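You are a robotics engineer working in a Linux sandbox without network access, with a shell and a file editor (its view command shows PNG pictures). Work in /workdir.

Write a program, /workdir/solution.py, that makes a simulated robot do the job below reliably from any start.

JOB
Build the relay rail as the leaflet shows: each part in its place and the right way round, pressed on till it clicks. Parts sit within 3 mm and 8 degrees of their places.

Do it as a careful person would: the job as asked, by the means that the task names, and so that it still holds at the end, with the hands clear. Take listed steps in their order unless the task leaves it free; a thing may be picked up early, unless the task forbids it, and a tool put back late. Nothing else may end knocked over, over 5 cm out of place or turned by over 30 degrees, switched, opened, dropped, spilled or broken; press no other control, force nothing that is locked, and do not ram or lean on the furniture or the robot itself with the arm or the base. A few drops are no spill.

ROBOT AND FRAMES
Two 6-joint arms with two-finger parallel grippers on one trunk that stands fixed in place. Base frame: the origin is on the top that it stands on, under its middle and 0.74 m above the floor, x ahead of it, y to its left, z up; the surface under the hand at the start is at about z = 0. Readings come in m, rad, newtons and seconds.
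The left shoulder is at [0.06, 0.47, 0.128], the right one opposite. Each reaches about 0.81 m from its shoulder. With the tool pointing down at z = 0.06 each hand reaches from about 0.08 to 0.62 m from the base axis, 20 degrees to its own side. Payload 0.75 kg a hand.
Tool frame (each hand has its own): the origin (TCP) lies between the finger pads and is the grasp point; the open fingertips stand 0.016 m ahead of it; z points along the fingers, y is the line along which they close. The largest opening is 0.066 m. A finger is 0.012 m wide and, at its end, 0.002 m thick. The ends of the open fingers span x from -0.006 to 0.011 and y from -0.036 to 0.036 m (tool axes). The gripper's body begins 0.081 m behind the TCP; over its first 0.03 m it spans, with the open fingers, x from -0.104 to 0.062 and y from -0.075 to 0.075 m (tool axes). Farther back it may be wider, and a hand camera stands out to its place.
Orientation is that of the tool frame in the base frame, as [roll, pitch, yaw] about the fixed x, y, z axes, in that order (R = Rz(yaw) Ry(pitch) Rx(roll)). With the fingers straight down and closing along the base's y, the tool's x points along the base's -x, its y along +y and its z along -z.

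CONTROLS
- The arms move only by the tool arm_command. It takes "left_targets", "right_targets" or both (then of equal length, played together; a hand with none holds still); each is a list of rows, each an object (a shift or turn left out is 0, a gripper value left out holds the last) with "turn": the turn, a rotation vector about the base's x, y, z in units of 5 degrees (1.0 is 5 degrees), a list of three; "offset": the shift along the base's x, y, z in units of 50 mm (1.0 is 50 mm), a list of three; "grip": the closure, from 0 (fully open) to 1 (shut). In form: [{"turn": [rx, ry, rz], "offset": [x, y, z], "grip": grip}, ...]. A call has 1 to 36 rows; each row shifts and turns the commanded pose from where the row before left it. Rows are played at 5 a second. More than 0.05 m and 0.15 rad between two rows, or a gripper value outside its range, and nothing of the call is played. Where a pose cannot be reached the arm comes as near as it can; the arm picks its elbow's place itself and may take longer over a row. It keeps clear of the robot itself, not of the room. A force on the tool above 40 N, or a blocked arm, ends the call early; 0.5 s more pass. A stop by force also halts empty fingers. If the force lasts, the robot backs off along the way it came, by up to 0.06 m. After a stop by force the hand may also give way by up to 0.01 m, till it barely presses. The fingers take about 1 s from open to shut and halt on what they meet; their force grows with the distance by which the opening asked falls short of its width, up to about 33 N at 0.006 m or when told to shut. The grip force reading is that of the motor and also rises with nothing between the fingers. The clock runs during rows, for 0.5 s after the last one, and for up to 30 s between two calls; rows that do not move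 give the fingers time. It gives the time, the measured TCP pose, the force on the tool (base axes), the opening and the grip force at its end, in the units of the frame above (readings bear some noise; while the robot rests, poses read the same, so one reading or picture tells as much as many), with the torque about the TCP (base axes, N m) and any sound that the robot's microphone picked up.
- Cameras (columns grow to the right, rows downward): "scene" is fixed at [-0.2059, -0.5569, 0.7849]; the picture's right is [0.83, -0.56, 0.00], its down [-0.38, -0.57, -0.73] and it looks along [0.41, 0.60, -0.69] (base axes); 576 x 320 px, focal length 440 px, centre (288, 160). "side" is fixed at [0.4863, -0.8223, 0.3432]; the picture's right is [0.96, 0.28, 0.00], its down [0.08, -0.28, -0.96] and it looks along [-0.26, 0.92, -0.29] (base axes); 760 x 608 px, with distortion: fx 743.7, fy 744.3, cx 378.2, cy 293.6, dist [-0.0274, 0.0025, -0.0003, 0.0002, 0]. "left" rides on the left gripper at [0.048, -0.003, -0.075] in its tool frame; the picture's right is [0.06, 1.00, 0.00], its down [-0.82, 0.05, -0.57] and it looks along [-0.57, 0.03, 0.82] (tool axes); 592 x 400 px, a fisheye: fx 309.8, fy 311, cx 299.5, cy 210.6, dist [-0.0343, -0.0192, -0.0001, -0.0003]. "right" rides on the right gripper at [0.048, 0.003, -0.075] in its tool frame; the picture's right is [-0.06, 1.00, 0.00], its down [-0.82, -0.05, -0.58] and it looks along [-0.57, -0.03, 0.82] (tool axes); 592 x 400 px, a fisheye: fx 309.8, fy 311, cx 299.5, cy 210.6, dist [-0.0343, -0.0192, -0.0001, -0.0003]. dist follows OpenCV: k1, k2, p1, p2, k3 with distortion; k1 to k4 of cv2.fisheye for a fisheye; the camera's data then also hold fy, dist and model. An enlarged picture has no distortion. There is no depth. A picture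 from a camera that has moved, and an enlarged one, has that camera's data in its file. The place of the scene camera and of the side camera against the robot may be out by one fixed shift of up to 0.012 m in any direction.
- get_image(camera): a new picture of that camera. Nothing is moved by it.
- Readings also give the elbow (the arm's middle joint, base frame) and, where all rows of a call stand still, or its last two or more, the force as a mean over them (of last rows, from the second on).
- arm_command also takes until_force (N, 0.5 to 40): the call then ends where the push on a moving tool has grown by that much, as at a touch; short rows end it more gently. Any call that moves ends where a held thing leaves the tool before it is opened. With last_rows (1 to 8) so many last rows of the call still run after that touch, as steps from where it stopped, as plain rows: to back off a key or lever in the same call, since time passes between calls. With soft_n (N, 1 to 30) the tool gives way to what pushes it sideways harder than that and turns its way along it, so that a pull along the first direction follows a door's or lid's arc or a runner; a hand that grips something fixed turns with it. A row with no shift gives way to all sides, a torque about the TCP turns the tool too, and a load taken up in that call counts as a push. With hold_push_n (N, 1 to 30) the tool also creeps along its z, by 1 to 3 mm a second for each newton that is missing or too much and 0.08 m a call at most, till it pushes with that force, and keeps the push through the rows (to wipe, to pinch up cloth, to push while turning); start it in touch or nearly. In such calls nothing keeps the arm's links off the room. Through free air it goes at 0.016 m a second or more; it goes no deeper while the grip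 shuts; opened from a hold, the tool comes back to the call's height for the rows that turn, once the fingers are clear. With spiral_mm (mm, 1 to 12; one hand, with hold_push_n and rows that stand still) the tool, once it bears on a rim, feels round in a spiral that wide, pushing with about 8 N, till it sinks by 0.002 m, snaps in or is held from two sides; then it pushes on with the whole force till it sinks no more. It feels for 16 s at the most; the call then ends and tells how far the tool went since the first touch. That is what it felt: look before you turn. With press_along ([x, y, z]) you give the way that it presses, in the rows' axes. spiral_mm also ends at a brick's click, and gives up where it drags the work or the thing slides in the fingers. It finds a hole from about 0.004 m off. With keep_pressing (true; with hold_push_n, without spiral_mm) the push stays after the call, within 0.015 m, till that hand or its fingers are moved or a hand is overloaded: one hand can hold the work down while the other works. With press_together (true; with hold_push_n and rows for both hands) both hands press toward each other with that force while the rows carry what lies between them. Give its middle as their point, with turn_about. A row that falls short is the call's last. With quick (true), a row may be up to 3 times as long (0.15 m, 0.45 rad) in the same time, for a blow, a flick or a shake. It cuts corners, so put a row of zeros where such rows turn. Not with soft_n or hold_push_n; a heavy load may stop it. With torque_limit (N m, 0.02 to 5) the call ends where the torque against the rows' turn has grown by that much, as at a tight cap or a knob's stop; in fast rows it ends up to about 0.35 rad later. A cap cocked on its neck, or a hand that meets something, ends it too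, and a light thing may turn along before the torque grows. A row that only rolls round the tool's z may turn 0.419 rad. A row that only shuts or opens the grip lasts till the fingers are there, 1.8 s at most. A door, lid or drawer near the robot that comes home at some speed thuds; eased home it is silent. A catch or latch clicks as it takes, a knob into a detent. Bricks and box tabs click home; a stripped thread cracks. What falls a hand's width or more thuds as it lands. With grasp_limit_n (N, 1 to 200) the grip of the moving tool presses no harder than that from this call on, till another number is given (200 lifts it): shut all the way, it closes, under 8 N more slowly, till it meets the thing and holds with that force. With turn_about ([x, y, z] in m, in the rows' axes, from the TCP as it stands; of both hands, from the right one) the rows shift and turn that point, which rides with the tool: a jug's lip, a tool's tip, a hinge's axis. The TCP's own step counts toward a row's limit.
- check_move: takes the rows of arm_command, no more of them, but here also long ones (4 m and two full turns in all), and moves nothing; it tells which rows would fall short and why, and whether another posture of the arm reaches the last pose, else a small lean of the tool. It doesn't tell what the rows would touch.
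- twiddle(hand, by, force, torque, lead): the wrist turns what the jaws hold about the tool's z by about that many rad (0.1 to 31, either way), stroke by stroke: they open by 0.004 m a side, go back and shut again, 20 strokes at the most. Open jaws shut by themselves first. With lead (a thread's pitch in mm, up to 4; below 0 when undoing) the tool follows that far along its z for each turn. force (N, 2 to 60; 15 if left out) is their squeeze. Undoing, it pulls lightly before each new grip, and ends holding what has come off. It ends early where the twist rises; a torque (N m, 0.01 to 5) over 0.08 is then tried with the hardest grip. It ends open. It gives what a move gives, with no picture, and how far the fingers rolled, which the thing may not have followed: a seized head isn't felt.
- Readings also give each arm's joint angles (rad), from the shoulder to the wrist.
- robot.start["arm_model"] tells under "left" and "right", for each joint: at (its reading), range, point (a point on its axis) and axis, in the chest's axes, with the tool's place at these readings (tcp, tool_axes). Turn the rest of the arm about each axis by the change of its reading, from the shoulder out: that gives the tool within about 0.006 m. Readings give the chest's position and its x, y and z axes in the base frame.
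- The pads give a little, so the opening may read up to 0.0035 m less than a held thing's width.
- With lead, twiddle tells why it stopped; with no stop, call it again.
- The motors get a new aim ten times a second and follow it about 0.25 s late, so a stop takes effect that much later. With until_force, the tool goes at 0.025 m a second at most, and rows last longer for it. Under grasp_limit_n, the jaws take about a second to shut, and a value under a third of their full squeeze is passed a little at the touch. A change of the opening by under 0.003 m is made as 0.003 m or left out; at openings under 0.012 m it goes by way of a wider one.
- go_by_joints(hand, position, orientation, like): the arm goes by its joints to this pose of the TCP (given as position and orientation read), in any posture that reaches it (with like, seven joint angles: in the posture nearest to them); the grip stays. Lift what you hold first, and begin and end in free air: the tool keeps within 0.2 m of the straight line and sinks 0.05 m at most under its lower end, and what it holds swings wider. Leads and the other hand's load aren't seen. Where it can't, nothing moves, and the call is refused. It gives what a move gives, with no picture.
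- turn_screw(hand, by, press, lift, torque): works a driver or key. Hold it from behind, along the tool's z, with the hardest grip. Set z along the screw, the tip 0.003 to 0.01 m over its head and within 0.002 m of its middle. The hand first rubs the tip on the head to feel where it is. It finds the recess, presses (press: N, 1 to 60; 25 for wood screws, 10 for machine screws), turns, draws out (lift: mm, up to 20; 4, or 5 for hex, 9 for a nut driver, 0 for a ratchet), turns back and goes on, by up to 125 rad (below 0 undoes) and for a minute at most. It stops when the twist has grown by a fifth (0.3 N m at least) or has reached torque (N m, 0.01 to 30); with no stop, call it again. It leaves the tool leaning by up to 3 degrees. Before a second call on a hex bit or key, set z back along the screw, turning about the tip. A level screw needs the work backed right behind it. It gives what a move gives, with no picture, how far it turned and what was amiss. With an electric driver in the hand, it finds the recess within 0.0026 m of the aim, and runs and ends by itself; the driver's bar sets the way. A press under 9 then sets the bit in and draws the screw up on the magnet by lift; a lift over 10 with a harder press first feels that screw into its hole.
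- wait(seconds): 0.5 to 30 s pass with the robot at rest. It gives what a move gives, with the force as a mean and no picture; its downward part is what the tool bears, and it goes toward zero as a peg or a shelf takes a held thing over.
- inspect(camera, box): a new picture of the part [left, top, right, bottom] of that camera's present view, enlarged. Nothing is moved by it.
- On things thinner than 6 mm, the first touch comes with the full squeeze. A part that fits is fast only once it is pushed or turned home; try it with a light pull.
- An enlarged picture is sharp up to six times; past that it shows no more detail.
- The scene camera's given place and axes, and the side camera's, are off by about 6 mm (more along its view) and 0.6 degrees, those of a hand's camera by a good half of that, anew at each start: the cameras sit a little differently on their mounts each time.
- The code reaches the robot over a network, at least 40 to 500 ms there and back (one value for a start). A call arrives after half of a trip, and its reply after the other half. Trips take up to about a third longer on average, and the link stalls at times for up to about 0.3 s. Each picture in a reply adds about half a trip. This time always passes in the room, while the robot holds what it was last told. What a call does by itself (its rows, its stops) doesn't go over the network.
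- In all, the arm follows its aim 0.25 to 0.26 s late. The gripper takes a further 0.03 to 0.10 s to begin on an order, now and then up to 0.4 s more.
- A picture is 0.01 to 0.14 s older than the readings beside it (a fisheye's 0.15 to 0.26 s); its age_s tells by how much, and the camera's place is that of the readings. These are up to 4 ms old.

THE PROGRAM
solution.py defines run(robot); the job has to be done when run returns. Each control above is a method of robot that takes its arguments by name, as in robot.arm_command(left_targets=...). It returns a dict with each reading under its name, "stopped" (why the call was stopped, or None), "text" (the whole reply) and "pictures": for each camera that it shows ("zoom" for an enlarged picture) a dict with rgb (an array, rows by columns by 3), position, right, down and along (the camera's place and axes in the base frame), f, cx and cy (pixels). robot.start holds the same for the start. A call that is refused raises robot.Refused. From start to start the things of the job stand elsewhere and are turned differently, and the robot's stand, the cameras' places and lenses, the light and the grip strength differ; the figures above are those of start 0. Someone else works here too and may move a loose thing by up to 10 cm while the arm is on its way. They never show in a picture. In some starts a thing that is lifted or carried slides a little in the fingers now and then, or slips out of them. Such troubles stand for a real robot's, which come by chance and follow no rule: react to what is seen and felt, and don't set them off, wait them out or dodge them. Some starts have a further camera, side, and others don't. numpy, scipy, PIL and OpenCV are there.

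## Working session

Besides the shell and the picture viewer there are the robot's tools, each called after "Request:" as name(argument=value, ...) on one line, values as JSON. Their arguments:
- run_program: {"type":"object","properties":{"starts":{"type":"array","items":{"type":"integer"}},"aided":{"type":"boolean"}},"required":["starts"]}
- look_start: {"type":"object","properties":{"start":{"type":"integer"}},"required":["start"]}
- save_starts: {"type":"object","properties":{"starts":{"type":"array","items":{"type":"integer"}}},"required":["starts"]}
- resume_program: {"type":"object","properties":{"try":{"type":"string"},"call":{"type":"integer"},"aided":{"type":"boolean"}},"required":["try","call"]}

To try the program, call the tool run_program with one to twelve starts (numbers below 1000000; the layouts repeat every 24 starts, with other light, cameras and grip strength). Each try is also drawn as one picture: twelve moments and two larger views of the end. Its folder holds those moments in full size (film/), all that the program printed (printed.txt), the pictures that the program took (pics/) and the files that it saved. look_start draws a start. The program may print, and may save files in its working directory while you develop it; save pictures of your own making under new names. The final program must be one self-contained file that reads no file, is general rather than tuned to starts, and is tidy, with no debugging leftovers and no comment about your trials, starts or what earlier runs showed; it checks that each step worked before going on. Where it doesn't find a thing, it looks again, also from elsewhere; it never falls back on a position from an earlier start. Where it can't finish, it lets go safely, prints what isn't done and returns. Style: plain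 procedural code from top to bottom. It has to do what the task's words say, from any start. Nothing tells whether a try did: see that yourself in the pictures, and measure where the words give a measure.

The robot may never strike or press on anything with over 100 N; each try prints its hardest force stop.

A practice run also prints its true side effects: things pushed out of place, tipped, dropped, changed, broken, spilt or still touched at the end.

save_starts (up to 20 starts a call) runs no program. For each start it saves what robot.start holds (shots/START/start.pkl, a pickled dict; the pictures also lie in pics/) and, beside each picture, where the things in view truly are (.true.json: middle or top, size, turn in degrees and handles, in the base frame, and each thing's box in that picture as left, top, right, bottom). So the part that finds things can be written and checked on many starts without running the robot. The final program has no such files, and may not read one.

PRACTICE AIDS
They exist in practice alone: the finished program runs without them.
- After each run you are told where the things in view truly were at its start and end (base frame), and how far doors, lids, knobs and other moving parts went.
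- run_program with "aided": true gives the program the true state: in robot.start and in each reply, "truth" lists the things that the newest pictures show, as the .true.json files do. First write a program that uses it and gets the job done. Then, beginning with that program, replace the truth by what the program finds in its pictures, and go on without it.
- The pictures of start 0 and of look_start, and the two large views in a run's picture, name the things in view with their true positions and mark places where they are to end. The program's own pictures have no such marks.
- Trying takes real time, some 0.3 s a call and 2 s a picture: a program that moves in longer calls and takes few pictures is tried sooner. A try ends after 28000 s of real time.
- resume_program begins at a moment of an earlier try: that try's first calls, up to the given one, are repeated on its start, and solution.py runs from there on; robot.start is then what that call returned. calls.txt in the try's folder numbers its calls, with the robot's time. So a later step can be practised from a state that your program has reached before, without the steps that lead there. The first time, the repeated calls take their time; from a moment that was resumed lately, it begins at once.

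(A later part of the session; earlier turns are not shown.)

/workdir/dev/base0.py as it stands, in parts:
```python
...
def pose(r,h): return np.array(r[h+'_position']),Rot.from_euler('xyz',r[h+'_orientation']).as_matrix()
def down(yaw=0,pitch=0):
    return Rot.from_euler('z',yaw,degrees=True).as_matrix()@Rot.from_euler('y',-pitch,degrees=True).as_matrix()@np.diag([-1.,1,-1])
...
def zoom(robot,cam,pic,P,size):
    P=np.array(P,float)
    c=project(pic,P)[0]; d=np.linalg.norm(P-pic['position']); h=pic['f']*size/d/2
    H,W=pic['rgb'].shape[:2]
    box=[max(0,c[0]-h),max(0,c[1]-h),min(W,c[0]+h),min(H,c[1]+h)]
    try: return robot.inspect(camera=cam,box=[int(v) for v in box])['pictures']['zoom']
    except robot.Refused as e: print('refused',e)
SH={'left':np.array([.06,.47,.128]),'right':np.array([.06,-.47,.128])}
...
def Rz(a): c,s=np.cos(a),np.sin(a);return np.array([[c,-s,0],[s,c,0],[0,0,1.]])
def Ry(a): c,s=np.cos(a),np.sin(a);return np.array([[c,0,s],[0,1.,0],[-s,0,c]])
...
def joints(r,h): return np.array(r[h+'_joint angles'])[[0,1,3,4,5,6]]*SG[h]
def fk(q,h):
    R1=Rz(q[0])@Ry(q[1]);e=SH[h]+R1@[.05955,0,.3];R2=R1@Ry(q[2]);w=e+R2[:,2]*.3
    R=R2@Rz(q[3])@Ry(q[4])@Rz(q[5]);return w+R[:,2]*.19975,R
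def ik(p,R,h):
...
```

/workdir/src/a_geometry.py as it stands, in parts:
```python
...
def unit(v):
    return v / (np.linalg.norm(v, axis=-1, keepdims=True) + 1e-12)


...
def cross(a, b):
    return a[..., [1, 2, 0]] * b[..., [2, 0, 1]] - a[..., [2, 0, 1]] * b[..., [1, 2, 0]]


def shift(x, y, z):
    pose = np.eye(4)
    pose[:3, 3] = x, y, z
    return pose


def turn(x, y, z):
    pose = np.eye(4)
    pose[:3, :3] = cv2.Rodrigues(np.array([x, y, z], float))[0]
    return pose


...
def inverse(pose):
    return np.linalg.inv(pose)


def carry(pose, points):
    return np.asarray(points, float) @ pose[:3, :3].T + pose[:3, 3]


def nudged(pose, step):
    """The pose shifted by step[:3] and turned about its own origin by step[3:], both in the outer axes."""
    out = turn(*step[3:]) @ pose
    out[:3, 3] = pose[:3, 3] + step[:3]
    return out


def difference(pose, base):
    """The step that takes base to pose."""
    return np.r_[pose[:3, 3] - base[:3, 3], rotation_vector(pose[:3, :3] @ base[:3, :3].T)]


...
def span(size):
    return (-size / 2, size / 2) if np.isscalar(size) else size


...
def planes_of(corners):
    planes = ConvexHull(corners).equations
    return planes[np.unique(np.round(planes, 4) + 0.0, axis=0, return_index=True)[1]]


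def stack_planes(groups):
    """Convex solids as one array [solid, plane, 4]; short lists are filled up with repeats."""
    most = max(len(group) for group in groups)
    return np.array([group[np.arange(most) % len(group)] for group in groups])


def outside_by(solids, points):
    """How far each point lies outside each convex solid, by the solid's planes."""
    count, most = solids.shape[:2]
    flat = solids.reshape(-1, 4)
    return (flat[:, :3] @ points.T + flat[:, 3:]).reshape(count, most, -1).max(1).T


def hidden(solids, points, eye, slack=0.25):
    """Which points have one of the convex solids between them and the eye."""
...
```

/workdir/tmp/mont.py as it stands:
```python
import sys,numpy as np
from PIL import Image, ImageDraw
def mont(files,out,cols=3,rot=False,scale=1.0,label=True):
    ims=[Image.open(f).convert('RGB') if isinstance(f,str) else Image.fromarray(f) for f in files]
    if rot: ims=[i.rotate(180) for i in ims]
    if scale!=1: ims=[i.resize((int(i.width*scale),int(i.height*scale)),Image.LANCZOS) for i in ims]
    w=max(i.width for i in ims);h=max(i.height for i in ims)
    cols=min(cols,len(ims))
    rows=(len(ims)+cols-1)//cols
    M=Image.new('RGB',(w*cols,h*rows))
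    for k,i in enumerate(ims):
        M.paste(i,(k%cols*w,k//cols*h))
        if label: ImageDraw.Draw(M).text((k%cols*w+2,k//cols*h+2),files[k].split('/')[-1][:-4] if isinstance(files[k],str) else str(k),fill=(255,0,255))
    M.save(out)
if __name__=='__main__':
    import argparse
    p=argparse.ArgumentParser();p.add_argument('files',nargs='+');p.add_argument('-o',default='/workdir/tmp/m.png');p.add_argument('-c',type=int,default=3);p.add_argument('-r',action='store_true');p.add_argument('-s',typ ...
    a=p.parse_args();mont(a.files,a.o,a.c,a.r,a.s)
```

View /workdir/tmp/m.png

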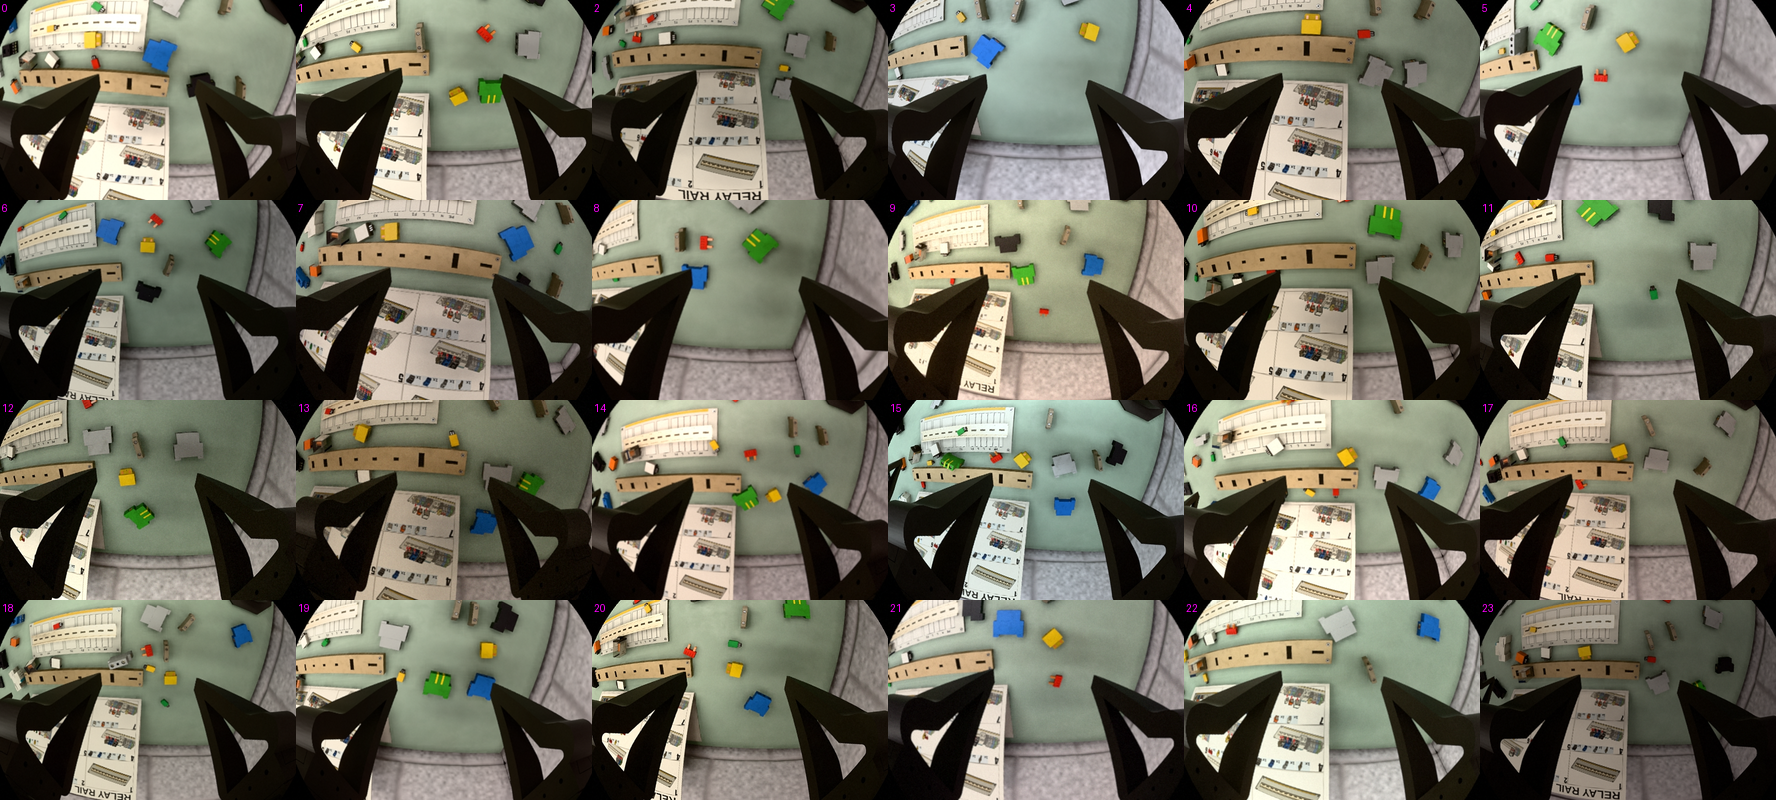

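```bash
cd /workdir; cat > src/b_shapes.py <<'E'


# ---------------------------------------------------------------- shapes

COLOURS = ["any", "line", "table", "plate", "rail", "wood", "hole", "black", "grey", "white", "beige", "red", "orange",
           "yellow", "green", "jade", "blue", "teal", "navy", "copper", "finger"]
COLOUR = {name: number for number, name in enumerate(COLOURS)}


def solid(colour, corners, bevel=0.0):
    return {"colour": COLOUR[colour], "corners": corners, "planes": planes_of(corners), "bevel": bevel}


def plug(colour, x, y, z, chamfer=(1.5, 2.5)):
    """A block whose lower end is chamfered all round."""
    (x0, x1), (y0, y1), (cut, rise) = span(x), span(y), chamfer
    tip = box((x0 + cut, x1 - cut), (y0 + cut, y1 - cut), (z[0], z[0]))[::2]
    return solid(colour, np.vstack([box(x, y, (z[0] + rise, z[1])), tip]))


def mark(colour, ground, x, y, z, side=None):
    """A flat rectangle on a face; the face's coordinate is given as a list of one number."""
    sides = [x, y, z]
    axis = next(k for k in range(3) if isinstance(sides[k], list))
    level = sides[axis][0]
    sides[axis] = (level, level)
    corners = np.unique(box(*sides), axis=0)[[0, 1, 3, 2]]
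    normal = np.eye(3)[axis] * (side or np.sign(level))
    return {"colour": COLOUR[colour], "ground": COLOUR[ground], "corners": corners, "normal": normal}


def along(a, b, spacing, trim=0.0):
    length = np.linalg.norm(b - a)
    count = max(1, round((length - 2 * trim) / spacing))
    return a + unit(b - a) * (trim + (np.arange(count)[:, None] + 0.5) / count * (length - 2 * trim))


def paint(marks, points, normal, colour):
    """The colours that points of a face have under the marks."""
    colours = np.full(len(points), colour)
    for item in marks:
        if item["normal"] @ normal > 0.9 and item["colour"] != COLOUR["line"]:
            slack = 0.3 * np.abs(item["normal"])
            within = (points > item["corners"].min(0) - slack) & (points < item["corners"].max(0) + slack)
            colours[within.all(1)] = item["colour"]
    return colours


def make_shape(solids, marks=(), spacing=2.0, clear=()):
    """Samples the edges and faces of a union of convex solids. Clear solids fill space but hide nothing."""
    planes = stack_planes([item["planes"] for item in solids])
    edges, faces = [], []

    def filled(points):
        return outside_by(planes, points).min(1) < 0

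    def add_edge(points, tangent, wings, normals, colours, bevel):
        if len(points):
            sides = [paint(marks, points + 0.3 * wings[k], normals[k], colours[k]) if colours[k] != COLOUR["line"]
                     else np.full(len(points), colours[k]) for k in (0, 1)]
            shared = np.tile(np.r_[tangent, np.ravel(wings), np.ravel(normals), bevel], (len(points), 1))
            edges.append(np.column_stack([points, shared, *sides]))

    for item in list(solids) + list(clear):
        corners, colour = item["corners"], item["colour"]
        touching = np.abs(item["planes"][:, :3] @ corners.T + item["planes"][:, 3:]) < 0.02
        for i, j in itertools.combinations(range(len(touching)), 2):
            ends = corners[touching[i] & touching[j]]
            if len(ends) != 2:
                continue
            n1, n2 = item["planes"][i, :3], item["planes"][j, :3]
            w1, w2 = unit(n1 * (n1 @ n2) - n2), unit(n2 * (n1 @ n2) - n1)
            points, tangent = along(ends[0], ends[1], spacing, 0.4), unit(ends[1] - ends[0])
            over1, over2 = filled(points + 0.15 * (n1 + w1)), filled(points + 0.15 * (n2 + w2))
            beyond = filled(points + 0.15 * (n1 + n2))
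            add_edge(points[~(over1 | over2 | beyond)], tangent, (w1, w2), (n1, n2), (colour, colour), item["bevel"])
            for covered, free, wing, normal in ((over1, over2, w2, n2), (over2, over1, w1, n1)):
                for corner in (True, False):
                    chosen = points[covered & ~free & (beyond == corner)]
                    if len(chosen):
                        other = solids[outside_by(planes, chosen[:1] - 0.15 * (wing + normal)).argmin()]["colour"]
                        if corner:
                            add_edge(chosen, tangent, (wing, normal), (normal, wing), (colour, other), 0)
                        elif other > colour:
                            add_edge(chosen, tangent, (wing, -wing), (normal, normal), (colour, other), 0)
        for plane, on_plane in zip(item["planes"], touching):
            normal, ring = plane[:3], corners[on_plane]
            first = unit(cross(normal, np.eye(3)[np.abs(normal).argmin()]))
            axes = np.array([first, cross(normal, first)])
            flat = ring @ axes.T
            grid = [along(flat.min(0)[[k]], flat.max(0)[[k]], 2 * spacing)[:, 0] for k in (0, 1)]
            points = np.array(list(itertools.product(*grid))) @ axes - plane[3] * normal
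            points = points[(outside_by(item["planes"][None], points)[:, 0] < 0.02) & ~filled(points + 0.15 * normal)]
            faces.append(np.column_stack([points, np.tile(normal, (len(points), 1)), paint(marks, points, normal, colour)]))
    for item in marks:
        normal, middle = item["normal"], item["corners"].mean(0)
        for a, b in zip(item["corners"], np.roll(item["corners"], 1, 0)):
            points, inward = along(a, b, spacing, 0.4), unit(middle - (a + b) / 2)
            points = points[filled(points - 0.3 * inward - 0.3 * normal) & ~filled(points + 0.3 * normal)]
            add_edge(points, unit(b - a), (inward, -inward), (normal, normal), (item["colour"], item["ground"]), 0)
    edges, faces = np.vstack(edges), np.vstack(faces)
    everything = list(solids) + list(clear)
    corners = np.vstack([item["corners"] for item in everything])
    return {"edge": edges[:, :3], "tangent": edges[:, 3:6], "wings": edges[:, 6:12].reshape(-1, 2, 3),
            "normals": edges[:, 12:18].reshape(-1, 2, 3), "bevel": edges[:, 18], "sides": edges[:, 19:].astype(int),
            "face": faces[:, :3], "facing": faces[:, 3:6], "tint": faces[:, 6].astype(int),
            "opaque": planes, "solids": stack_planes([item["planes"] for item in everything]),
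            "hulls": [item["corners"] for item in everything], "corners": corners,
            "middle": (corners.min(0) + corners.max(0)) / 2, "size": np.ptp(corners, axis=0), "spacing": spacing}


def placed(solids, pose):
    return solids @ inverse(pose)


PLATE_TOP, RAIL_TOP = 8.0, 15.5
FIELDS = [(-124.2, 10), (-110.8, 16), (-94.4, 16), (-78.0, 16), (-61.6, 16), (-44.2, 18), (-9.2, 36), (35.8, 38),
          (76.8, 28), (108.8, 20), (124.2, 10)]


def plate_shape():
    solids = [solid("plate", box(302.4, 120, (0, PLATE_TOP)), 0.5), solid("rail", box(278.4, 25, (PLATE_TOP, 9)))]
    for wall, flange in (((12.5, 13.5), (13.5, 17.5)), ((-13.5, -12.5), (-17.5, -13.5))):
        solids.append(solid("rail", box(278.4, wall, (PLATE_TOP, RAIL_TOP))))
        solids.append(solid("rail", box(278.4, flange, (RAIL_TOP - 1, RAIL_TOP))))
    marks = [mark("yellow", "plate", 260, (-59, -52), [PLATE_TOP + 0.1])]
    marks += [mark("any", "rail", (x - 7.5, x + 7.5), 5, [9.1]) for x in range(-125, 126, 25)]
    marks += [mark("line", "line", (x - width / 2, x + width / 2), 90, [PLATE_TOP + 0.1]) for x, width in FIELDS]
    return make_shape(solids, marks, 7.0)
E
cat > src/c_vision.py <<'E'


# ---------------------------------------------------------------- vision

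TONE = np.array([[1.6, 0, 1 / 3], [-1.6, -1.2, 1 / 3], [0, 1.2, 1 / 3]], np.float32)


def table_colour(rgb, cast=None):
    """The colour of the table top in a picture, given roughly the camera's cast, and the share that it covers."""
    pixels = cv2.resize(rgb, None, fx=0.2, fy=0.2, interpolation=cv2.INTER_AREA).reshape(-1, 3) + 1.0
    pixels = pixels[(pixels[:, 1] > 55) & (pixels[:, 1] < 245)]
    hue = np.log(pixels[:, [0, 2]] / pixels[:, [1]])
    if cast is None:
        greenness = -hue @ [0.65, 0.35]
        chosen = (greenness > 0.06) & (greenness < 0.2) & (np.abs(hue[:, 0] - hue[:, 1] - 0.08) < 0.2)
    else:
        chosen = np.abs(hue - np.log(cast[[0, 2]] / cast[1])).max(1) < 0.03
    return (np.median(pixels[chosen], 0), chosen.mean()) if chosen.sum() > 20 else (cast, 0.0)


def make_view(rgb, table, pose, focal, centre):
    """A pinhole picture as two hues and a brightness, all zero on the table top, at five scales."""
    tones = np.log((rgb.astype(np.float32) / table.astype(np.float32) + 0.18) / 1.18) @ TONE
    levels = [cv2.GaussianBlur(tones, (0, 0), 0.7)]
    for _ in range(4):
        levels.append(cv2.pyrDown(levels[-1]))
    return {"levels": levels, "pose": pose, "focal": focal, "centre": np.array(centre, float), "blocked": None}


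def pixels_of(view, points):
    local = (points - view["pose"][:3, 3]) @ view["pose"][:3, :3]
    return local[..., :2] / np.maximum(local[..., 2:], 1) * view["focal"] + view["centre"]


def rays_of(view, pixels):
    flat = (np.asarray(pixels, float) - view["centre"]) / view["focal"]
    return np.concatenate([flat, np.ones_like(flat[..., :1])], -1) @ view["pose"][:3, :3].T


def in_sight(view, pixels, margin=2):
    height, width = view["levels"][0].shape[:2]
    seen = (pixels > margin).all(-1) & (pixels < [width - 1 - margin, height - 1 - margin]).all(-1)
    if view["blocked"] is not None:
        cells = np.clip(pixels, 0, [width - 1, height - 1]).astype(int)
        seen &= view["blocked"][cells[..., 1], cells[..., 0]] == 0
    return seen


def sample(view, pixels, level):
    spots = (pixels / 2 ** level).astype(np.float32)
    return cv2.remap(view["levels"][level], spots, None, cv2.INTER_LINEAR, borderMode=cv2.BORDER_REPLICATE)


def likeness(colours, tones):
    return np.ones(tones.shape[:-1], np.float32)


def outline(shape, pose, view, screens=None):
    """The shape's edge samples that the view shows, with the colours expected before and behind each edge."""
    camera = inverse(view["pose"]) @ pose
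    eye = inverse(camera)[:3, 3]
    sight = unit(eye - shape["edge"])
    facing = dot(shape["normals"], sight[:, None])
    local = carry(camera, shape["edge"])
    pixels = local[:, :2] / np.maximum(local[:, 2:], 1) * view["focal"] + view["centre"]
    keep = np.flatnonzero((facing.max(1) > 0.12) & (local[:, 2] > 15) & in_sight(view, pixels))
    keep = keep[~hidden(shape["opaque"], shape["edge"][keep], eye)] if len(keep) else keep
    if screens is not None and len(keep):
        keep = keep[~hidden(screens, carry(pose, shape["edge"][keep]), view["pose"][:3, 3])]
    sight, facing, tangent, wings = sight[keep], facing[keep], shape["tangent"][keep], shape["wings"][keep]
    across = cross(tangent, sight)
    weight = np.linalg.norm(across, axis=1)
    rows = np.arange(len(keep))
    front = facing.argmax(1)
    across = unit(across) * -np.sign(dot(across, wings[rows, front]))[:, None]
    rim = facing.min(1) < 0.03
    normals = shape["normals"][keep]
    inset = -shape["bevel"][keep] * np.abs(dot(normals, across[:, None])).min(1) * rim
    points = shape["edge"][keep] + inset[:, None] * across
    local = carry(camera, points)
    direction = unit((across @ camera[:3, :3].T)[:, :2])
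    slope = np.column_stack([direction, -dot(direction, local[:, :2]) / local[:, 2]]) * (view["focal"] / local[:, 2:])
    behind = np.where(rim, -1, shape["sides"][keep, 1 - front])
    return {"points": carry(pose, points), "pixels": local[:, :2] / local[:, 2:] * view["focal"] + view["centre"],
            "direction": direction, "slope": slope @ view["pose"][:3, :3].T, "before": shape["sides"][keep, front],
            "behind": behind, "weight": weight, "index": keep}


def edge_responses(view, lines, level, reach):
    """How much each place across each edge looks like that edge, from 0 to 1, in steps of one pixel of the level."""
    steps = np.arange(-reach - 2, reach + 3) * 2.0 ** level
    spots = lines["pixels"][:, None] + steps[:, None] * lines["direction"][:, None]
    sideways = (lines["direction"] @ [[0, 1], [-1, 0]] * 1.5 * 2 ** level)[:, None]
    tones = (sample(view, spots, level) + sample(view, spots + sideways, level) + sample(view, spots - sideways, level)) / 3
    change = np.linalg.norm(tones[:, 3:-1] - tones[:, 1:-3], axis=2)
    dip = np.maximum(np.minimum(tones[:, 4:, 2], tones[:, :-4, 2]) - tones[:, 2:-2, 2], 0) * 2
    strength = np.where((lines["before"] == COLOUR["line"])[:, None], dip, change)
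    before = likeness(lines["before"][:, None], tones[:, :-4])
    rim = lines["behind"] < 0
    behind = likeness(np.where(rim, 0, lines["behind"])[:, None], tones[:, 4:])
    return strength, (0.1 + 0.9 * before) * (0.1 + 0.9 * behind)


def edge_peaks(view, lines, level, reach):
    """The places (in pixels) and qualities of the best three edges across each sample."""
    strength, match = edge_responses(view, lines, level, reach + 1)
    left, middle, right = strength[:, :-2], strength[:, 1:-1], strength[:, 2:]
    quality = np.where((middle > left) & (middle >= right), middle ** 2 / (middle ** 2 + 0.05 ** 2) * match[:, 1:-1], 0)
    quality *= (middle / (cv2.dilate(middle, np.ones((1, 7), np.uint8)) + 1e-6)) ** 0.5
    place = np.arange(-reach, reach + 1) + 0.5 * (right - left) / np.maximum(2 * middle - left - right, 1e-6)
    best = np.argsort(-quality, axis=1)[:, :3]
    return np.take_along_axis(np.clip(place, -99, 99), best, 1) * 2 ** level, np.take_along_axis(quality, best, 1)


def fit_pose(shape, pose, views, doubt, prior=None, screens=None):
    """Moves a pose that may be off by doubt (mm) till the shape's edges lie on those in the views.

    prior is a pose of the shape's middle with a 6 x 6 weight. Returns the pose, a score from 0 to 1 and the
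    6 x 6 weight that the pictures give the result.
    """
    middle = shift(*shape["middle"])
    centred = pose @ middle
    anchor, firmness = (prior[0] @ middle, prior[1]) if prior else (centred, np.diag([0.002] * 3 + [2.0] * 3))
    scales = [view["focal"] / max(carry(inverse(view["pose"]), centred[:3, 3])[2], 60) for view in views]
    score, certainty, finest = 0.0, np.zeros((6, 6)), 0
    while finest < 2:
        finest += doubt * max(scales) < 5
        rows, places, qualities, weights, widths, grains = [], [], [], [], [], []
        for view, scale in zip(views, scales):
            lines = outline(shape, centred @ inverse(middle), view, screens)
            if len(lines["index"]) < 4:
                continue
            level = int(np.clip(np.ceil(np.log2(max(doubt * scale, 1) / 10)), 0, 4))
            place, quality = edge_peaks(view, lines, level, int(np.clip(doubt * scale / 2 ** level + 2, 4, 14)))
            rows.append(np.hstack([lines["slope"], cross(lines["points"] - centred[:3, 3], lines["slope"])]))
            places.append(place)
            qualities.append(quality)
            weights.append(lines["weight"] * np.where(lines["before"] == lines["behind"], 0.5, 1))
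            widths.append(np.full(len(place), max(doubt * scale * 0.6, 2.0)))
            grains.append(np.full(len(place), max(2 ** level, 0.2 * scale)))
        if not rows:
            return pose, 0.0, certainty
        rows, places, qualities = np.vstack(rows), np.vstack(places), np.vstack(qualities)
        weights, widths, grains = np.concatenate(weights), np.concatenate(widths), np.concatenate(grains)
        step, away = np.zeros(6), difference(centred, anchor)
        for narrowing in (1.0, 0.85, 0.7, 0.6, 0.5, 0.4):
            width = np.maximum(widths * narrowing, grains)
            misses = places - (rows @ step)[:, None]
            votes = qualities * np.exp(-0.5 * (misses / width[:, None]) ** 2)
            shares = votes / (votes.sum(1, keepdims=True) + 0.3) * (weights / width ** 2)[:, None]
            certainty = (rows.T * shares.sum(1)) @ rows
            step += np.linalg.solve(certainty + firmness, rows.T @ (shares * misses).sum(1) - firmness @ (away + step))
        centred = nudged(centred, step)
        score = float(votes.max(1) @ weights / (weights.sum() + 3))
        doubt *= 0.45
    return centred @ inverse(middle), score, certainty
E
cat > dev/lib.py <<'E'
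import glob,sys,pickle,time,os,json
sys.path.insert(0,'/workdir/tmp')
os.environ.setdefault('OPENBLAS_NUM_THREADS','1')
for _f in sorted(glob.glob('/workdir/src/*.py')): exec(compile(open(_f).read(),_f,'exec'))
from mont import mont
from scipy.spatial.transform import Rotation as Rot
np.set_printoptions(precision=2,suppress=True,linewidth=170)
def rawpose(pic):
    T=np.eye(4);u,s,v=np.linalg.svd(np.array([pic['right'],pic['down'],pic['along']]).T);T[:3,:3]=u@v;T[:3,3]=np.array(pic['position'])*1000;return T
def rawview(pic,pose=None,cast=None):
    t,m=table_colour(pic['rgb'],cast)
    if t is None: t=np.array([130.,140,120])
    v=make_view(pic['rgb'],t,rawpose(pic) if pose is None else pose,pic['f'],(pic['cx']-.5,pic['cy']-.5));v['rgb']=pic['rgb'];return v
def draw(view,items,s=1,screens=None,gamma=.7):
    im=(255*(view['rgb']/255)**gamma).astype(np.uint8)
    im=cv2.resize(im,None,fx=s,fy=s,interpolation=cv2.INTER_CUBIC)
    for k,it in enumerate(items):
        col=it[2] if len(it)>2 else (255,0,255)
        for p in outline(it[0],it[1],view,screens)['pixels']:
            cv2.circle(im,tuple(np.round(((p+.5)*s-.5)*16).astype(int).tolist()),20,col,-1,cv2.LINE_AA,4)
    return im
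E
cat > tmp/cal1.py <<'E'
import sys;sys.path.insert(0,'/workdir/dev')
from lib import *
import base0
t=time.time();PL=plate_shape();print(time.time()-t,len(PL['edge']))
def template():
    im=np.zeros((140,320,3),np.float32)
    def r(x0,x1,y0,y1,c): im[int(70+y0):int(70+y1),int(160+x0):int(160+x1)]=c
    r(-151,151,-60,60,(.18,0.05,.2));r(-139,139,-17,17,(.2,0,.35));r(-130,130,-59,-52,(.45,-1,.05))
    for x in range(-125,126,25): r(x-7,x+8,-2,3,(.15,0,-.6))
    return cv2.GaussianBlur(cv2.resize(im,None,fx=.5,fy=.5,interpolation=cv2.INTER_AREA),(0,0),1.2)
TP=template()
def coarse(view,pose,angs):
    a,b=np.meshgrid(np.arange(-130,130)*2.+1,np.arange(-80,80)*2.+1);best=(-1,)
    for ang in angs:
        P=pose@turn(0,0,ang*DEG);px=pixels_of(view,carry(P,np.stack([a,b,a*0+8],-1).reshape(-1,3))).reshape(*a.shape,2)
        im=sample(view,px,2)*in_sight(view,px)[...,None];im[...,2]=np.maximum(im[...,2],-.5)
        sc=cv2.matchTemplate(im,TP,cv2.TM_CCORR);y,x=np.unravel_index(sc.argmax(),sc.shape)
        if sc[y,x]>best[0]: best=(sc[y,x],P@shift((x-50)*2,(y-45)*2,0))
    return best[1]
for st in (4,7):
    p,tiles,log,shots=pickle.load(open(f'runs/008_start{st}/cal.pkl','rb'))
    out=[];ims=[];t=time.time()
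    for h,r,pic,z in shots:
        v=rawview(z)
        P=coarse(v,shift(275,0,0)@turn(0,0,-90*DEG),range(-12,13,3))
        P,sc,C=fit_pose(PL,P,[v],8)
        P,sc,C=fit_pose(PL,P,[v],3)
        out.append((h,r,inverse(v['pose'])@P,sc,C,v['pose'],P))
        ims.append(draw(v,[(PL,P)]))
    print(time.time()-t,np.array([o[3] for o in out]))
    pickle.dump(out,open(f'tmp/cal{st}.pkl','wb'))
mont(ims[::20],'tmp/m.png',3)
E
python3 tmp/cal1.py
```

```text
0.04040050506591797 1184
6.137407541275024 [0.72 0.7  0.46 0.48 0.76 0.54 0.49 0.77 0.51 0.36 0.73 0.68 0.52 0.68 0.49 0.74 0.72 0.68 0.49 0.68 0.72 0.73 0.5  0.7  0.68 0.66 0.71 0.73 0.69 0.71 0.75 0.46 0.51
 0.53 0.53 0.72 0.76 0.75 0.73 0.57 0.63 0.76 0.56 0.51 0.7  0.55 0.68 0.74 0.74 0.72 0.73 0.51 0.69 0.53 0.79 0.47 0.65 0.72 0.41 0.69]
6.043909549713135 [0.72 0.33 0.41 0.22 0.63 0.4  0.27 0.45 0.38 0.69 0.38 0.7  0.28 0.77 0.5  0.54 0.31 0.49 0.77 0.79 0.51 0.75 0.32 0.43 0.36 0.63 0.37 0.37 0.67 0.47 0.5  0.45 0.37
 0.47 0.47 0.69 0.48 0.4  0.37 0.69 0.73 0.78 0.42 0.47 0.47 0.67 0.41 0.64 0.42 0.71 0.41 0.68 0.68 0.39 0.47 0.43 0.47 0.5  0.45 0.71]
```

View /workdir/tmp/m.png

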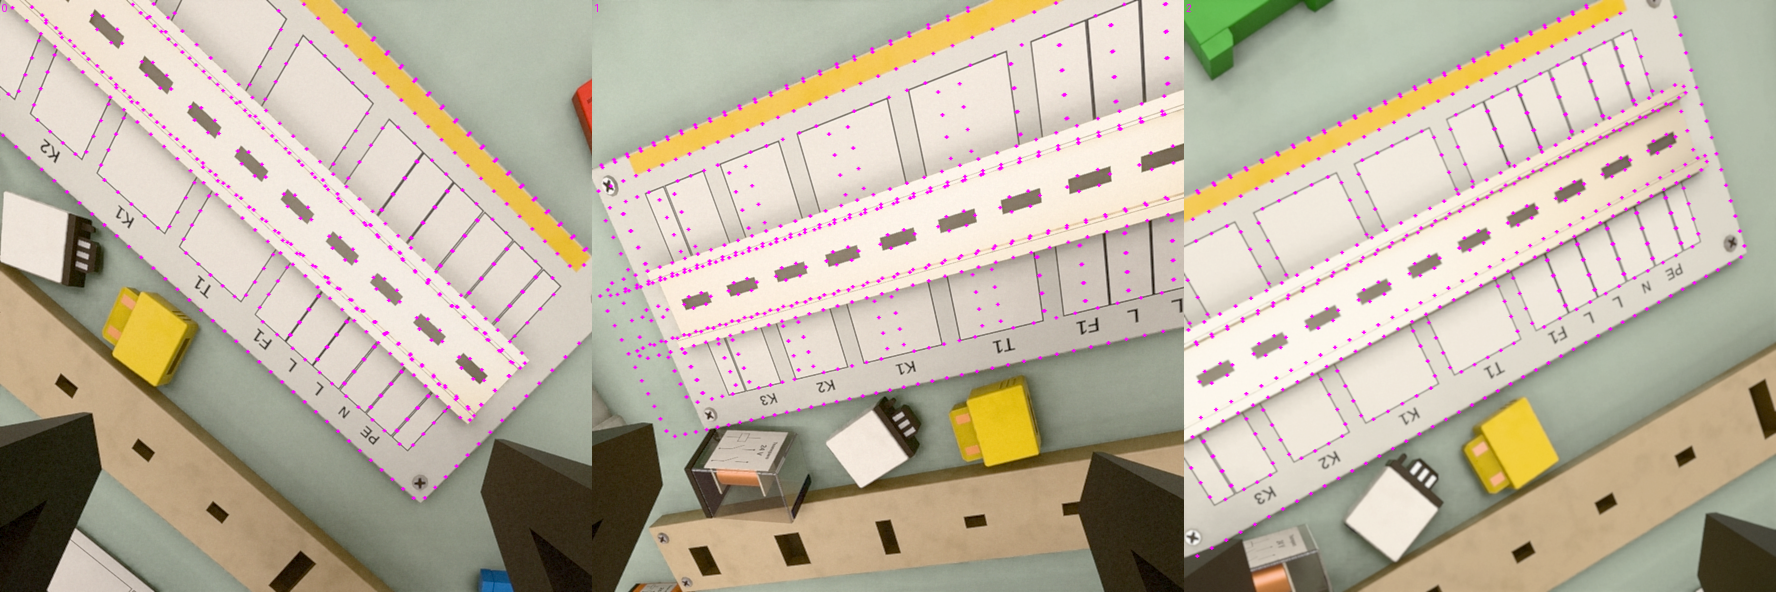

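```bash
cd /workdir; python3 - <<'E'
s=open('tmp/cal1.py').read()
s=s.replace("""        P,sc,C=fit_pose(PL,P,[v],3)
""","""        P,sc,C=fit_pose(PL,P,[v],3)
        for rep in range(3):
            if sc>.64: break
            c=[(P,sc,C)]
            for dx in (0,-25,25,-12,12,-50,50):
                c.append(fit_pose(PL,fit_pose(PL,P@shift(dx,0,0),[v],9)[0],[v],3))
                if c[-1][1]>.66: break
            P,sc,C=max(c,key=lambda a:a[1])
        P,sc,C=fit_pose(PL,P,[v],2)
""")
open('tmp/cal1.py','w').write(s)
E
python3 tmp/cal1.py; cat > tmp/cal2.py <<'E'
import sys;sys.path.insert(0,'/workdir/dev')
from lib import *
import base0 as b0
def FK(q,h):
    p,R=b0.fk(q,h);T=np.eye(4);T[:3,:3]=R;T[:3,3]=p*1000;return T
def RP(r,h):
    p,R=b0.pose(r,h);T=np.eye(4);T[:3,:3]=R;T[:3,3]=p*1000;return T
def torques(q):
    R0=b0.Rz(q[0]);R1=R0@b0.Ry(q[1]);e=R1@[.05955,0,.3];R2=R1@b0.Ry(q[2]);w=e+R2[:,2]*.3;R3=R2@b0.Rz(q[3]);R4=R3@b0.Ry(q[4]);R=R4@b0.Rz(q[5])
    ms=[(R1@[.005,0,.2],.8,1),(e+R2[:,2]*.11,.32,2),(e+R2[:,2]*.25,.41,3),(w+R[:,2]*.05,.11,4),(w+R@[-.005,0,.11],.6,5)]
    ax=[np.array([0,0,1.]),R0[:,1],R0[:,1],R2[:,2],R3[:,1],R4[:,2]];pt=[0*e,0*e,e,w,w,w]
    return np.array([sum(np.cross(p-pt[j],[0,0,-9.81*m])@ax[j] for p,m,k in ms if k>=j) for j in range(6)])
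if __name__=='__main__':
  for st in (4,7):
    out=[o for o in pickle.load(open(f'tmp/cal{st}.pkl','rb')) if o[3]>.62]
    Q=[b0.joints(o[1],o[0]) for o in out];TQ=[torques(q) for q in Q]
    M={h:inverse(RP(o[1],h))@o[5] for o in out for h in [o[0]]}
    for mode in (0,1,2):
        def res(x,full=False):
            P=shift(275+x[0],x[1],0)@turn(0,0,-90*DEG+x[2]);rr=[]
            for o,q,tq in zip(out,Q,TQ):
                y=x[3:27] if o[0]=='left' else x[27:51]
                T=FK(q+y[:6]+(mode>0)*y[12:18]*tq+(mode>1)*y[18:24]*np.tanh(tq/.05),o[0])@nudged(M[o[0]],y[6:12])
                d=difference(T@o[2],P);rr.append(d*[1,1,1,200,200,200])
            if full: return np.array(rr)
            pr=np.r_[[.05]*6,[3]*3,[.006]*3,[.1]*6,[.05]*6]
            return np.r_[np.ravel(rr),x[3:27]/pr,x[27:]/pr]
        s=least_squares(res,np.zeros(51),x_scale='jac');R=res(s.x,True)
        print(st,mode,len(out),'plate',s.x[:3]*[1,1,57.3],'rms',R.std(0))
        if mode:
            for y in (s.x[3:27],s.x[27:]): print('  off',y[:6]/DEG,'cam',y[6:9],y[9:12]/DEG,'\n  comp',y[12:18]/DEG,'bl',y[18:]/DEG)
E
python3 tmp/cal2.py
```

```text
0.03667306900024414 1184
8.6247878074646 [0.72 0.7  0.66 0.65 0.76 0.76 0.73 0.77 0.66 0.75 0.73 0.67 0.77 0.69 0.71 0.74 0.73 0.68 0.61 0.68 0.72 0.73 0.69 0.7  0.68 0.67 0.71 0.73 0.69 0.71 0.75 0.73 0.74
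 0.75 0.75 0.71 0.76 0.75 0.73 0.77 0.75 0.76 0.76 0.72 0.7  0.76 0.67 0.74 0.74 0.72 0.73 0.75 0.69 0.79 0.79 0.73 0.65 0.72 0.77 0.69]
13.292567014694214 [0.72 0.77 0.74 0.73 0.74 0.76 0.72 0.45 0.71 0.7  0.75 0.7  0.59 0.78 0.73 0.76 0.73 0.72 0.77 0.79 0.72 0.75 0.73 0.73 0.78 0.63 0.79 0.68 0.67 0.63 0.71 0.64 0.74
 0.63 0.67 0.69 0.74 0.69 0.7  0.69 0.73 0.78 0.73 0.68 0.62 0.67 0.78 0.63 0.74 0.71 0.72 0.68 0.68 0.74 0.69 0.69 0.62 0.7  0.72 0.71]
4 0 59 plate [ 2.05 -0.79 -0.47] rms [0.48 0.5  0.82 0.88 0.7  0.39]
4 1 59 plate [ 4.12 -1.   -0.46] rms [0.5  0.45 0.76 0.84 0.72 0.33]
  off [-0.88  0.93 -0.79  1.65 -1.96 -1.74] cam [ 0.43 -0.21 -0.59] [-0.03 -0.1  -0.02] 
  comp [-0.   -0.05  0.08 -0.54 -0.09  1.37] bl [-0.  0.  0.  0.  0. -0.]
  off [-0.5   0.91 -0.76 -0.3   0.89 -2.49] cam [ 2.23 -2.77 -0.48] [-0.01  0.03 -0.  ] 
  comp [ 0.   -0.03  0.   -0.38  0.13 -0.48] bl [0. 0. 0. 0. 0. 0.]
4 2 59 plate [ 4.28 -0.97 -0.45] rms [0.48 0.47 0.76 0.81 0.71 0.33]
  off [-0.86  0.48 -0.37  1.66 -1.97 -1.73] cam [ 0.43 -0.21 -0.6 ] [-0.03 -0.11 -0.02] 
  comp [ 0.   -0.05  0.06 -0.38 -0.25  0.08] bl [ 0.    0.48 -0.37 -0.04  0.05  0.16]
  off [-0.53  0.48 -0.35 -0.29  0.88 -2.51] cam [ 2.23 -2.77 -0.52] [-0.02  0.03 -0.  ] 
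  comp [ 0.   -0.04 -0.02 -0.07 -0.02  0.01] bl [ 0.    0.48 -0.35 -0.08  0.05 -0.05]
7 0 57 plate [-44.47   0.42   0.39] rms [0.62 0.42 0.7  0.77 0.58 0.35]
7 1 57 plate [-46.37   0.47   0.41] rms [0.61 0.37 0.57 0.76 0.61 0.31]
  off [ 2.52 -0.73  1.04 -5.76  0.35 -1.8 ] cam [-4.15  1.43  1.77] [ 0.09  0.07 -0.04] 
  comp [-0.    0.04 -0.24  0.23  0.3   2.12] bl [ 0. -0.  0. -0.  0. -0.]
  off [-1.22 -0.54  0.57  3.69 -1.24 -3.02] cam [ 5.11  0.34 -2.07] [ 0.31 -0.02 -0.04] 
  comp [ 0.    0.05 -0.08 -0.02  0.26 -0.54] bl [0. 0. 0. 0. 0. 0.]
7 2 57 plate [-46.3    0.45   0.4 ] rms [0.61 0.4  0.56 0.73 0.6  0.31]
  off [ 2.54 -0.34  0.73 -5.77  0.32 -1.78] cam [-4.17  1.44  1.83] [ 0.08  0.07 -0.04] 
  comp [-0.    0.04 -0.36  0.03  0.1   0.03] bl [-0.   -0.34  0.73  0.05  0.09  0.27]
  off [-1.23 -0.27  0.3   3.69 -1.24 -3.02] cam [ 5.11  0.34 -2.07] [ 0.31 -0.02 -0.04] 
  comp [ 0.    0.05 -0.08 -0.01  0.28  0.01] bl [-0.   -0.27  0.3  -0.   -0.   -0.06]
```

```bash
cd /workdir
cat > tmp/cal3.py <<'E'
from cal2 import *
for st in (4,7):
    out=[o for o in pickle.load(open(f'tmp/cal{st}.pkl','rb')) if o[3]>.62]
    log=pickle.load(open(f'runs/008_start{st}/cal.pkl','rb'))[2]
    cm={r['time_s']:b0.ik(*c,h) for h,tag,c,r in log}
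    Q=[b0.joints(o[1],o[0]) for o in out];TQ=[torques(q) for q in Q]
    M={h:np.mean([inverse(RP(o[1],h))@o[5] for o in out if o[0]==h],0) for h in ('left','right')}
    # refine q from camera pose
    for i,o in enumerate(out):
        q0=Q[i].copy()
        Q[i]=least_squares(lambda q:np.r_[(q-q0)/.0004,difference(FK(q,o[0])@M[o[0]],o[5])/[.1,.1,.1,.0005,.0005,.0005],(FK(q,o[0])-RP(o[1],o[0]))[:3,3]/.1],q0).x
    E=[q-cm[o[1]['time_s']] for q,o in zip(Q,out)]
    def jac(q,h):
        T=FK(q,h);return T
    for mode in (0,1):
        def res(x,full=False):
            P=shift(275+x[0],x[1],0)@turn(0,0,-90*DEG+x[2]);rr=[]
            for o,q,tq,e in zip(out,Q,TQ,E):
                y=x[3:27] if o[0]=='left' else x[27:51]
                T=FK(q+y[:6]+(mode>0)*y[12:18]*np.clip(e,-.06,.06),o[0])@nudged(M[o[0]],y[6:12])
                d=difference(T@o[2],P);rr.append(d*[1,1,1,200,200,200])
                if full:
                    Tt=P@inverse(o[2])@inverse(nudged(M[o[0]],y[6:12]))
                    qt=least_squares(lambda z:difference(FK(z,o[0]),Tt)*[1,1,1,200,200,200],q).x
                    rr[-1]=np.r_[T[:3,:3].T@d[:3],T[:3,:3].T@d[3:]*1000,(qt-q-y[:6])*1000,np.sqrt(np.diag(np.linalg.inv(o[4])))[[2,3,4]]*[1,1000,1000]]
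            if full: return np.array(rr)
            pr=np.r_[[.05]*6,[3]*3,[.006]*3,[.3]*6,[.05]*6]
            return np.r_[np.ravel(rr)*2,x[3:27]/pr,x[27:]/pr]
        s=least_squares(res,np.zeros(51),x_scale='jac');R=res(s.x,True)
        print(st,mode,'rms',R.std(0),'\nmean',R.mean(0))
        if mode: print(s.x[15:21],s.x[39:45])
        elif st==4:
            for r_,tq in zip(R[30:45],TQ[30:45]): print(r_,tq[3:])
E
cd tmp; sed -i 's#^from cal2#import sys;sys.path.insert(0,"/workdir/tmp")\nfrom cal2#' cal3.py; cd ..; python3 tmp/cal3.py
```

```text
4 0 rms [ 0.43  0.58  0.56  4.26  3.94  2.32  5.87  8.31 15.79  8.34 10.32 10.    0.03  0.43  0.41] 
mean [ 0.    0.    0.    0.14  0.07 -0.13  0.19  2.13 -4.3  -0.04  2.17 -0.06  0.17  1.49  2.33]
[ 0.99  1.55 -1.08  0.72  2.28  1.88  0.39  3.53  3.09 -6.67 -3.48  7.12  0.12  0.97  1.63] [0.21 0.25 0.  ]
[  0.43  -0.68   1.17  -0.16  -9.42  -5.54   3.51  22.49 -41.72  -4.2   29.38   3.45   0.24   1.97   2.77] [-0.06  0.14 -0.01]
[  0.07  -1.18   0.12  -4.16  -2.73  -1.68   2.99  13.52 -26.97  -1.74  16.59   6.74   0.25   1.65   2.02] [-0.25  0.07  0.  ]
[ 0.63 -0.37  0.46 -1.99 -1.51 -1.95  2.    2.86 -8.37 -3.68  5.14  5.69  0.17  1.31  1.69] [-0.32  0.04 -0.01]
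[  0.3   -0.07   0.52  -3.97   5.71   4.08  -3.47 -18.93  33.48   4.87 -20.83  -2.09   0.17   1.73   2.51] [-0.03 -0.07 -0.  ]
[ -0.01  -0.75   0.12  -3.78  -0.55  -1.41   2.8    4.85 -11.5   -3.37   7.74   6.47   0.21   1.32   1.9 ] [-0.31  0.07  0.  ]
[  0.63   0.51  -0.92   3.34  -5.21  -2.12   7.68  -2.62   9.56 -10.08  -7.79  11.09   0.14   1.66   2.13] [0.1  0.23 0.01]
[ -0.5   -0.67   0.27  -3.83   0.33  -0.86   2.66   7.9  -16.47  -1.14  10.72   5.81   0.19   1.6    2.39] [-0.23  0.01  0.01]
[ -0.29  -0.46  -0.56   5.41  -2.34  -1.73   3.99   1.77  -2.03 -14.58   2.21  15.58   0.18   1.36   1.99] [0.   0.38 0.01]
[  0.27   0.47   0.8    2.73   2.32  -0.98   0.63   7.29 -14.14  -0.39   9.11   5.38   0.19   1.73   2.2 ] [-0.26  0.05 -0.01]
[ 0.03  1.47 -0.53 -3.    3.97  2.1   4.49  4.28 -0.35 -6.77  1.57  9.35  0.14  0.98  1.78] [ 0.17  0.26 -0.01]
[  0.35  -0.74   0.26  -1.57  -4.9   -3.31   0.08  16.58 -31.5    0.98  20.44   4.02   0.22   1.88   2.07] [-0.21  0.04  0.  ]
[-0.59  0.11 -0.06  7.4   0.33 -0.87  5.61  3.5  -5.71 -7.85  1.82  5.21  0.16  1.79  2.63] [-0.    0.05  0.  ]
[-0.69  0.34 -0.37  3.06  4.48  2.2   7.93  0.01 -1.35 -6.46 -1.44  9.    0.15  1.4   2.73] [-0.18  0.09  0.01]
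[ -0.15   0.24  -0.23   2.93  -7.41  -2.47  18.78  -3.75   2.48 -23.66  -8.91  28.63   0.19   1.4    2.11] [-0.16  0.36  0.01]
4 1 rms [ 0.44  0.54  0.56  4.09  3.81  2.33  5.75  8.35 15.76  8.6  10.75 10.96  0.03  0.43  0.41] 
mean [ 0.    0.    0.    0.1   0.09 -0.14  0.54  2.26 -4.39 -0.24  3.57  0.34  0.17  1.49  2.33]
[0.01 0.01 0.01 0.   0.01 0.02] [0.06 0.01 0.06 0.11 0.13 0.09]
7 0 rms [ 0.38  0.43  0.69  2.81  3.66  1.83  3.4  12.26 23.29  4.52 14.06  5.71  0.05  0.42  0.43] 
mean [-0.   -0.    0.    0.1  -0.1   0.    0.51 -2.69  5.35 -0.58 -2.7   0.22  0.2   1.57  2.27]
7 1 rms [ 0.35  0.38  0.67  2.8   3.48  1.81  3.17 12.65 24.23  4.25 14.57  5.14  0.05  0.42  0.43] 
mean [-0.   -0.    0.    0.04 -0.07 -0.02  0.28 -3.15  7.52 -0.37 -3.06  0.05  0.2   1.57  2.27]
[-0.05 -0.04 -0.07 -0.05 -0.04 -0.05] [-0.05  0.01 -0.04 -0.    0.02  0.02]
```

```bash
cd /workdir; cat > tmp/cal4.py <<'E'
import sys;sys.path.insert(0,"/workdir/tmp")
from cal2 import *
PL=plate_shape()
for st in (4,7):
    outs=pickle.load(open(f'tmp/cal{st}.pkl','rb'))
    shots=pickle.load(open(f'runs/008_start{st}/cal.pkl','rb'))[3]
    E=PL['edge'];sd=PL['sides'][:,0]
    groups={'line':sd==1,'slot':sd==0,'yel':sd==COLOUR['yellow'],'plate_top':(sd==3)&(E[:,2]>7.9)&((abs(E[:,0])>150)|(abs(E[:,1])>59.5)),'rail_top':(E[:,2]>15.4)&(abs(E[:,1])>17)}
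    for hh in ('left','right'):
        N=np.zeros((3+4*len(groups),)*2);b=np.zeros(len(N));rs={g:[] for g in groups}
        for o,s in zip(outs,shots):
            if o[3]<.64 or o[0]!=hh: continue
            v=rawview(s[3]);L=outline(PL,o[6],v);pl,q=edge_peaks(v,L,0,3)
            k=(q*np.exp(-.5*(pl/1.5)**2)).argmax(1);r=pl[np.arange(len(k)),k];w=q[np.arange(len(k)),k]*np.exp(-.5*(r/1.)**2)
            J=np.hstack([L['slope'],cross(L['points']-o[6][:3,3],L['slope'])])
            cols=[dot(L['direction'],L['pixels']-v['centre'])/100,L['direction'][:,0],L['direction'][:,1]]
            sl=L['slope']@o[6][:3,:3];e=E[L['index']];anyg=0
            for g,m in groups.items():
                m=m[L['index']];anyg=anyg+m;cols+=[m*sl[:,0]*e[:,0]/140,m*sl[:,1]*np.sign(e[:,1]),m*sl[:,1],m*sl[:,2]];rs[g]+=list(r[m&(w>.3)])
            w=w*anyg
            G=np.array(cols).T;sw=np.sqrt(w)[:,None];J=J*sw;G=G*sw;r=r*sw[:,0]
            Pj=np.linalg.lstsq(J,np.c_[G,r],rcond=None)[0];Z=np.c_[G,r]-J@Pj
            N+=Z[:,:-1].T@Z[:,:-1];b+=Z[:,:-1].T@Z[:,-1]
        pr=np.ones(len(N))*3;pr[[1,2,3,5,6]]=1e8
        x=np.linalg.solve(N+np.diag(pr),b);print(st,hh,'f%',x[0]);
        print('   ',[(g,x[3+4*i:7+4*i].round(2).tolist(),round(float(np.std(rs[g])),2)) for i,g in enumerate(groups)])
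E
python3 tmp/cal4.py
```

```text
4 left f% -0.018312445067810938
    [('line', [0.0, -0.06, -0.0, 0.0], 0.42), ('slot', [0.0, -0.13, 0.09, 0.17], 0.31), ('yel', [-0.27, -0.01, 0.01, -0.24], 0.41), ('plate_top', [0.47, -0.38, 0.15, -0.22], 0.52), ('rail_top', [-0.0, 0.02, 0.1, -0.46], 0.38)]
4 right f% -0.05040461009454998
    [('line', [0.0, -0.05, -0.0, 0.0], 0.4), ('slot', [0.03, -0.13, 0.09, 0.16], 0.31), ('yel', [-0.28, -0.03, 0.03, -0.24], 0.4), ('plate_top', [0.47, -0.38, 0.18, -0.27], 0.57), ('rail_top', [0.0, 0.04, 0.1, -0.42], 0.36)]
7 left f% 0.04189620789229109
    [('line', [0.0, -0.05, -0.0, 0.0], 0.41), ('slot', [0.03, -0.15, 0.07, 0.19], 0.32), ('yel', [-0.25, 0.01, -0.01, -0.04], 0.44), ('plate_top', [0.47, -0.44, 0.2, -0.16], 0.54), ('rail_top', [0.0, 0.08, 0.07, -0.55], 0.43)]
7 right f% 0.04136015764063603
    [('line', [0.0, -0.01, -0.0, 0.0], 0.37), ('slot', [-0.0, -0.24, 0.06, 0.14], 0.32), ('yel', [-0.34, 0.03, -0.03, -0.25], 0.46), ('plate_top', [0.44, -0.48, 0.29, -0.11], 0.59), ('rail_top', [0.0, 0.13, 0.1, -0.58], 0.35)]
```

```bash
cd /workdir; cat dev/base0.py > solution.py; cat >> solution.py <<'E'
def run(robot):
    r=robot.start;shots=[];own=[]
    cmd={h:pose(r,h) for h in SH}
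    def go(h,p,R,**kw):
        rs=rows(*cmd[h],np.array(p,float),R);cmd[h]=(np.array(p,float),R)
        r=robot.arm_command(**{h+'_targets':rs},**kw);r.pop('truth',None)
        return r
    go('left',[.33,.4,.25],down())
    p=robot.get_image(camera='side')['pictures']['side']
    P=np.array([.33,-.27,.17]);d=P+[0,0,.04]-p['position'];d/=np.linalg.norm(d)
    z=np.array([0,0,-1.]);z-=d*(z@d);z/=np.linalg.norm(z)
    R0=np.array([np.cross(d,z),d,z]).T
    off=np.radians([-1.22,-.54,.57,3.69,-1.24,-3.02])
    for R in (R0,R0@Rz(-np.pi/2)):
        r=go('right',*fk(ik(P,R,'right')-off,'right'))
        for g in (0,.5,1):
            r=robot.arm_command(right_targets=[{'grip':g}]);r.pop('truth',None)
            shots.append((g,r,zoom(robot,'side',p,P-z*.03,.15),zoom(robot,'side',p,P-z*.11,.32)))
    for g in (1,.9,.8,.7,.6,.5,.4,.3,.2,.1,0):
        r=robot.arm_command(right_targets=[{'grip':g}],left_targets=[{'grip':g}]);r.pop('truth',None)
        own.append((g,r,[robot.inspect(camera=h,box=b)['pictures']['zoom'] for h in ('right','left') for b in ([170,60,430,320],[60,40,532,399])]))
        print(g,r['right_opening'],r['right_grip_force'],end='; ')
    pickle.dump((shots,own),open('grip.pkl','wb'))
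E
```

```text
(no output)
```

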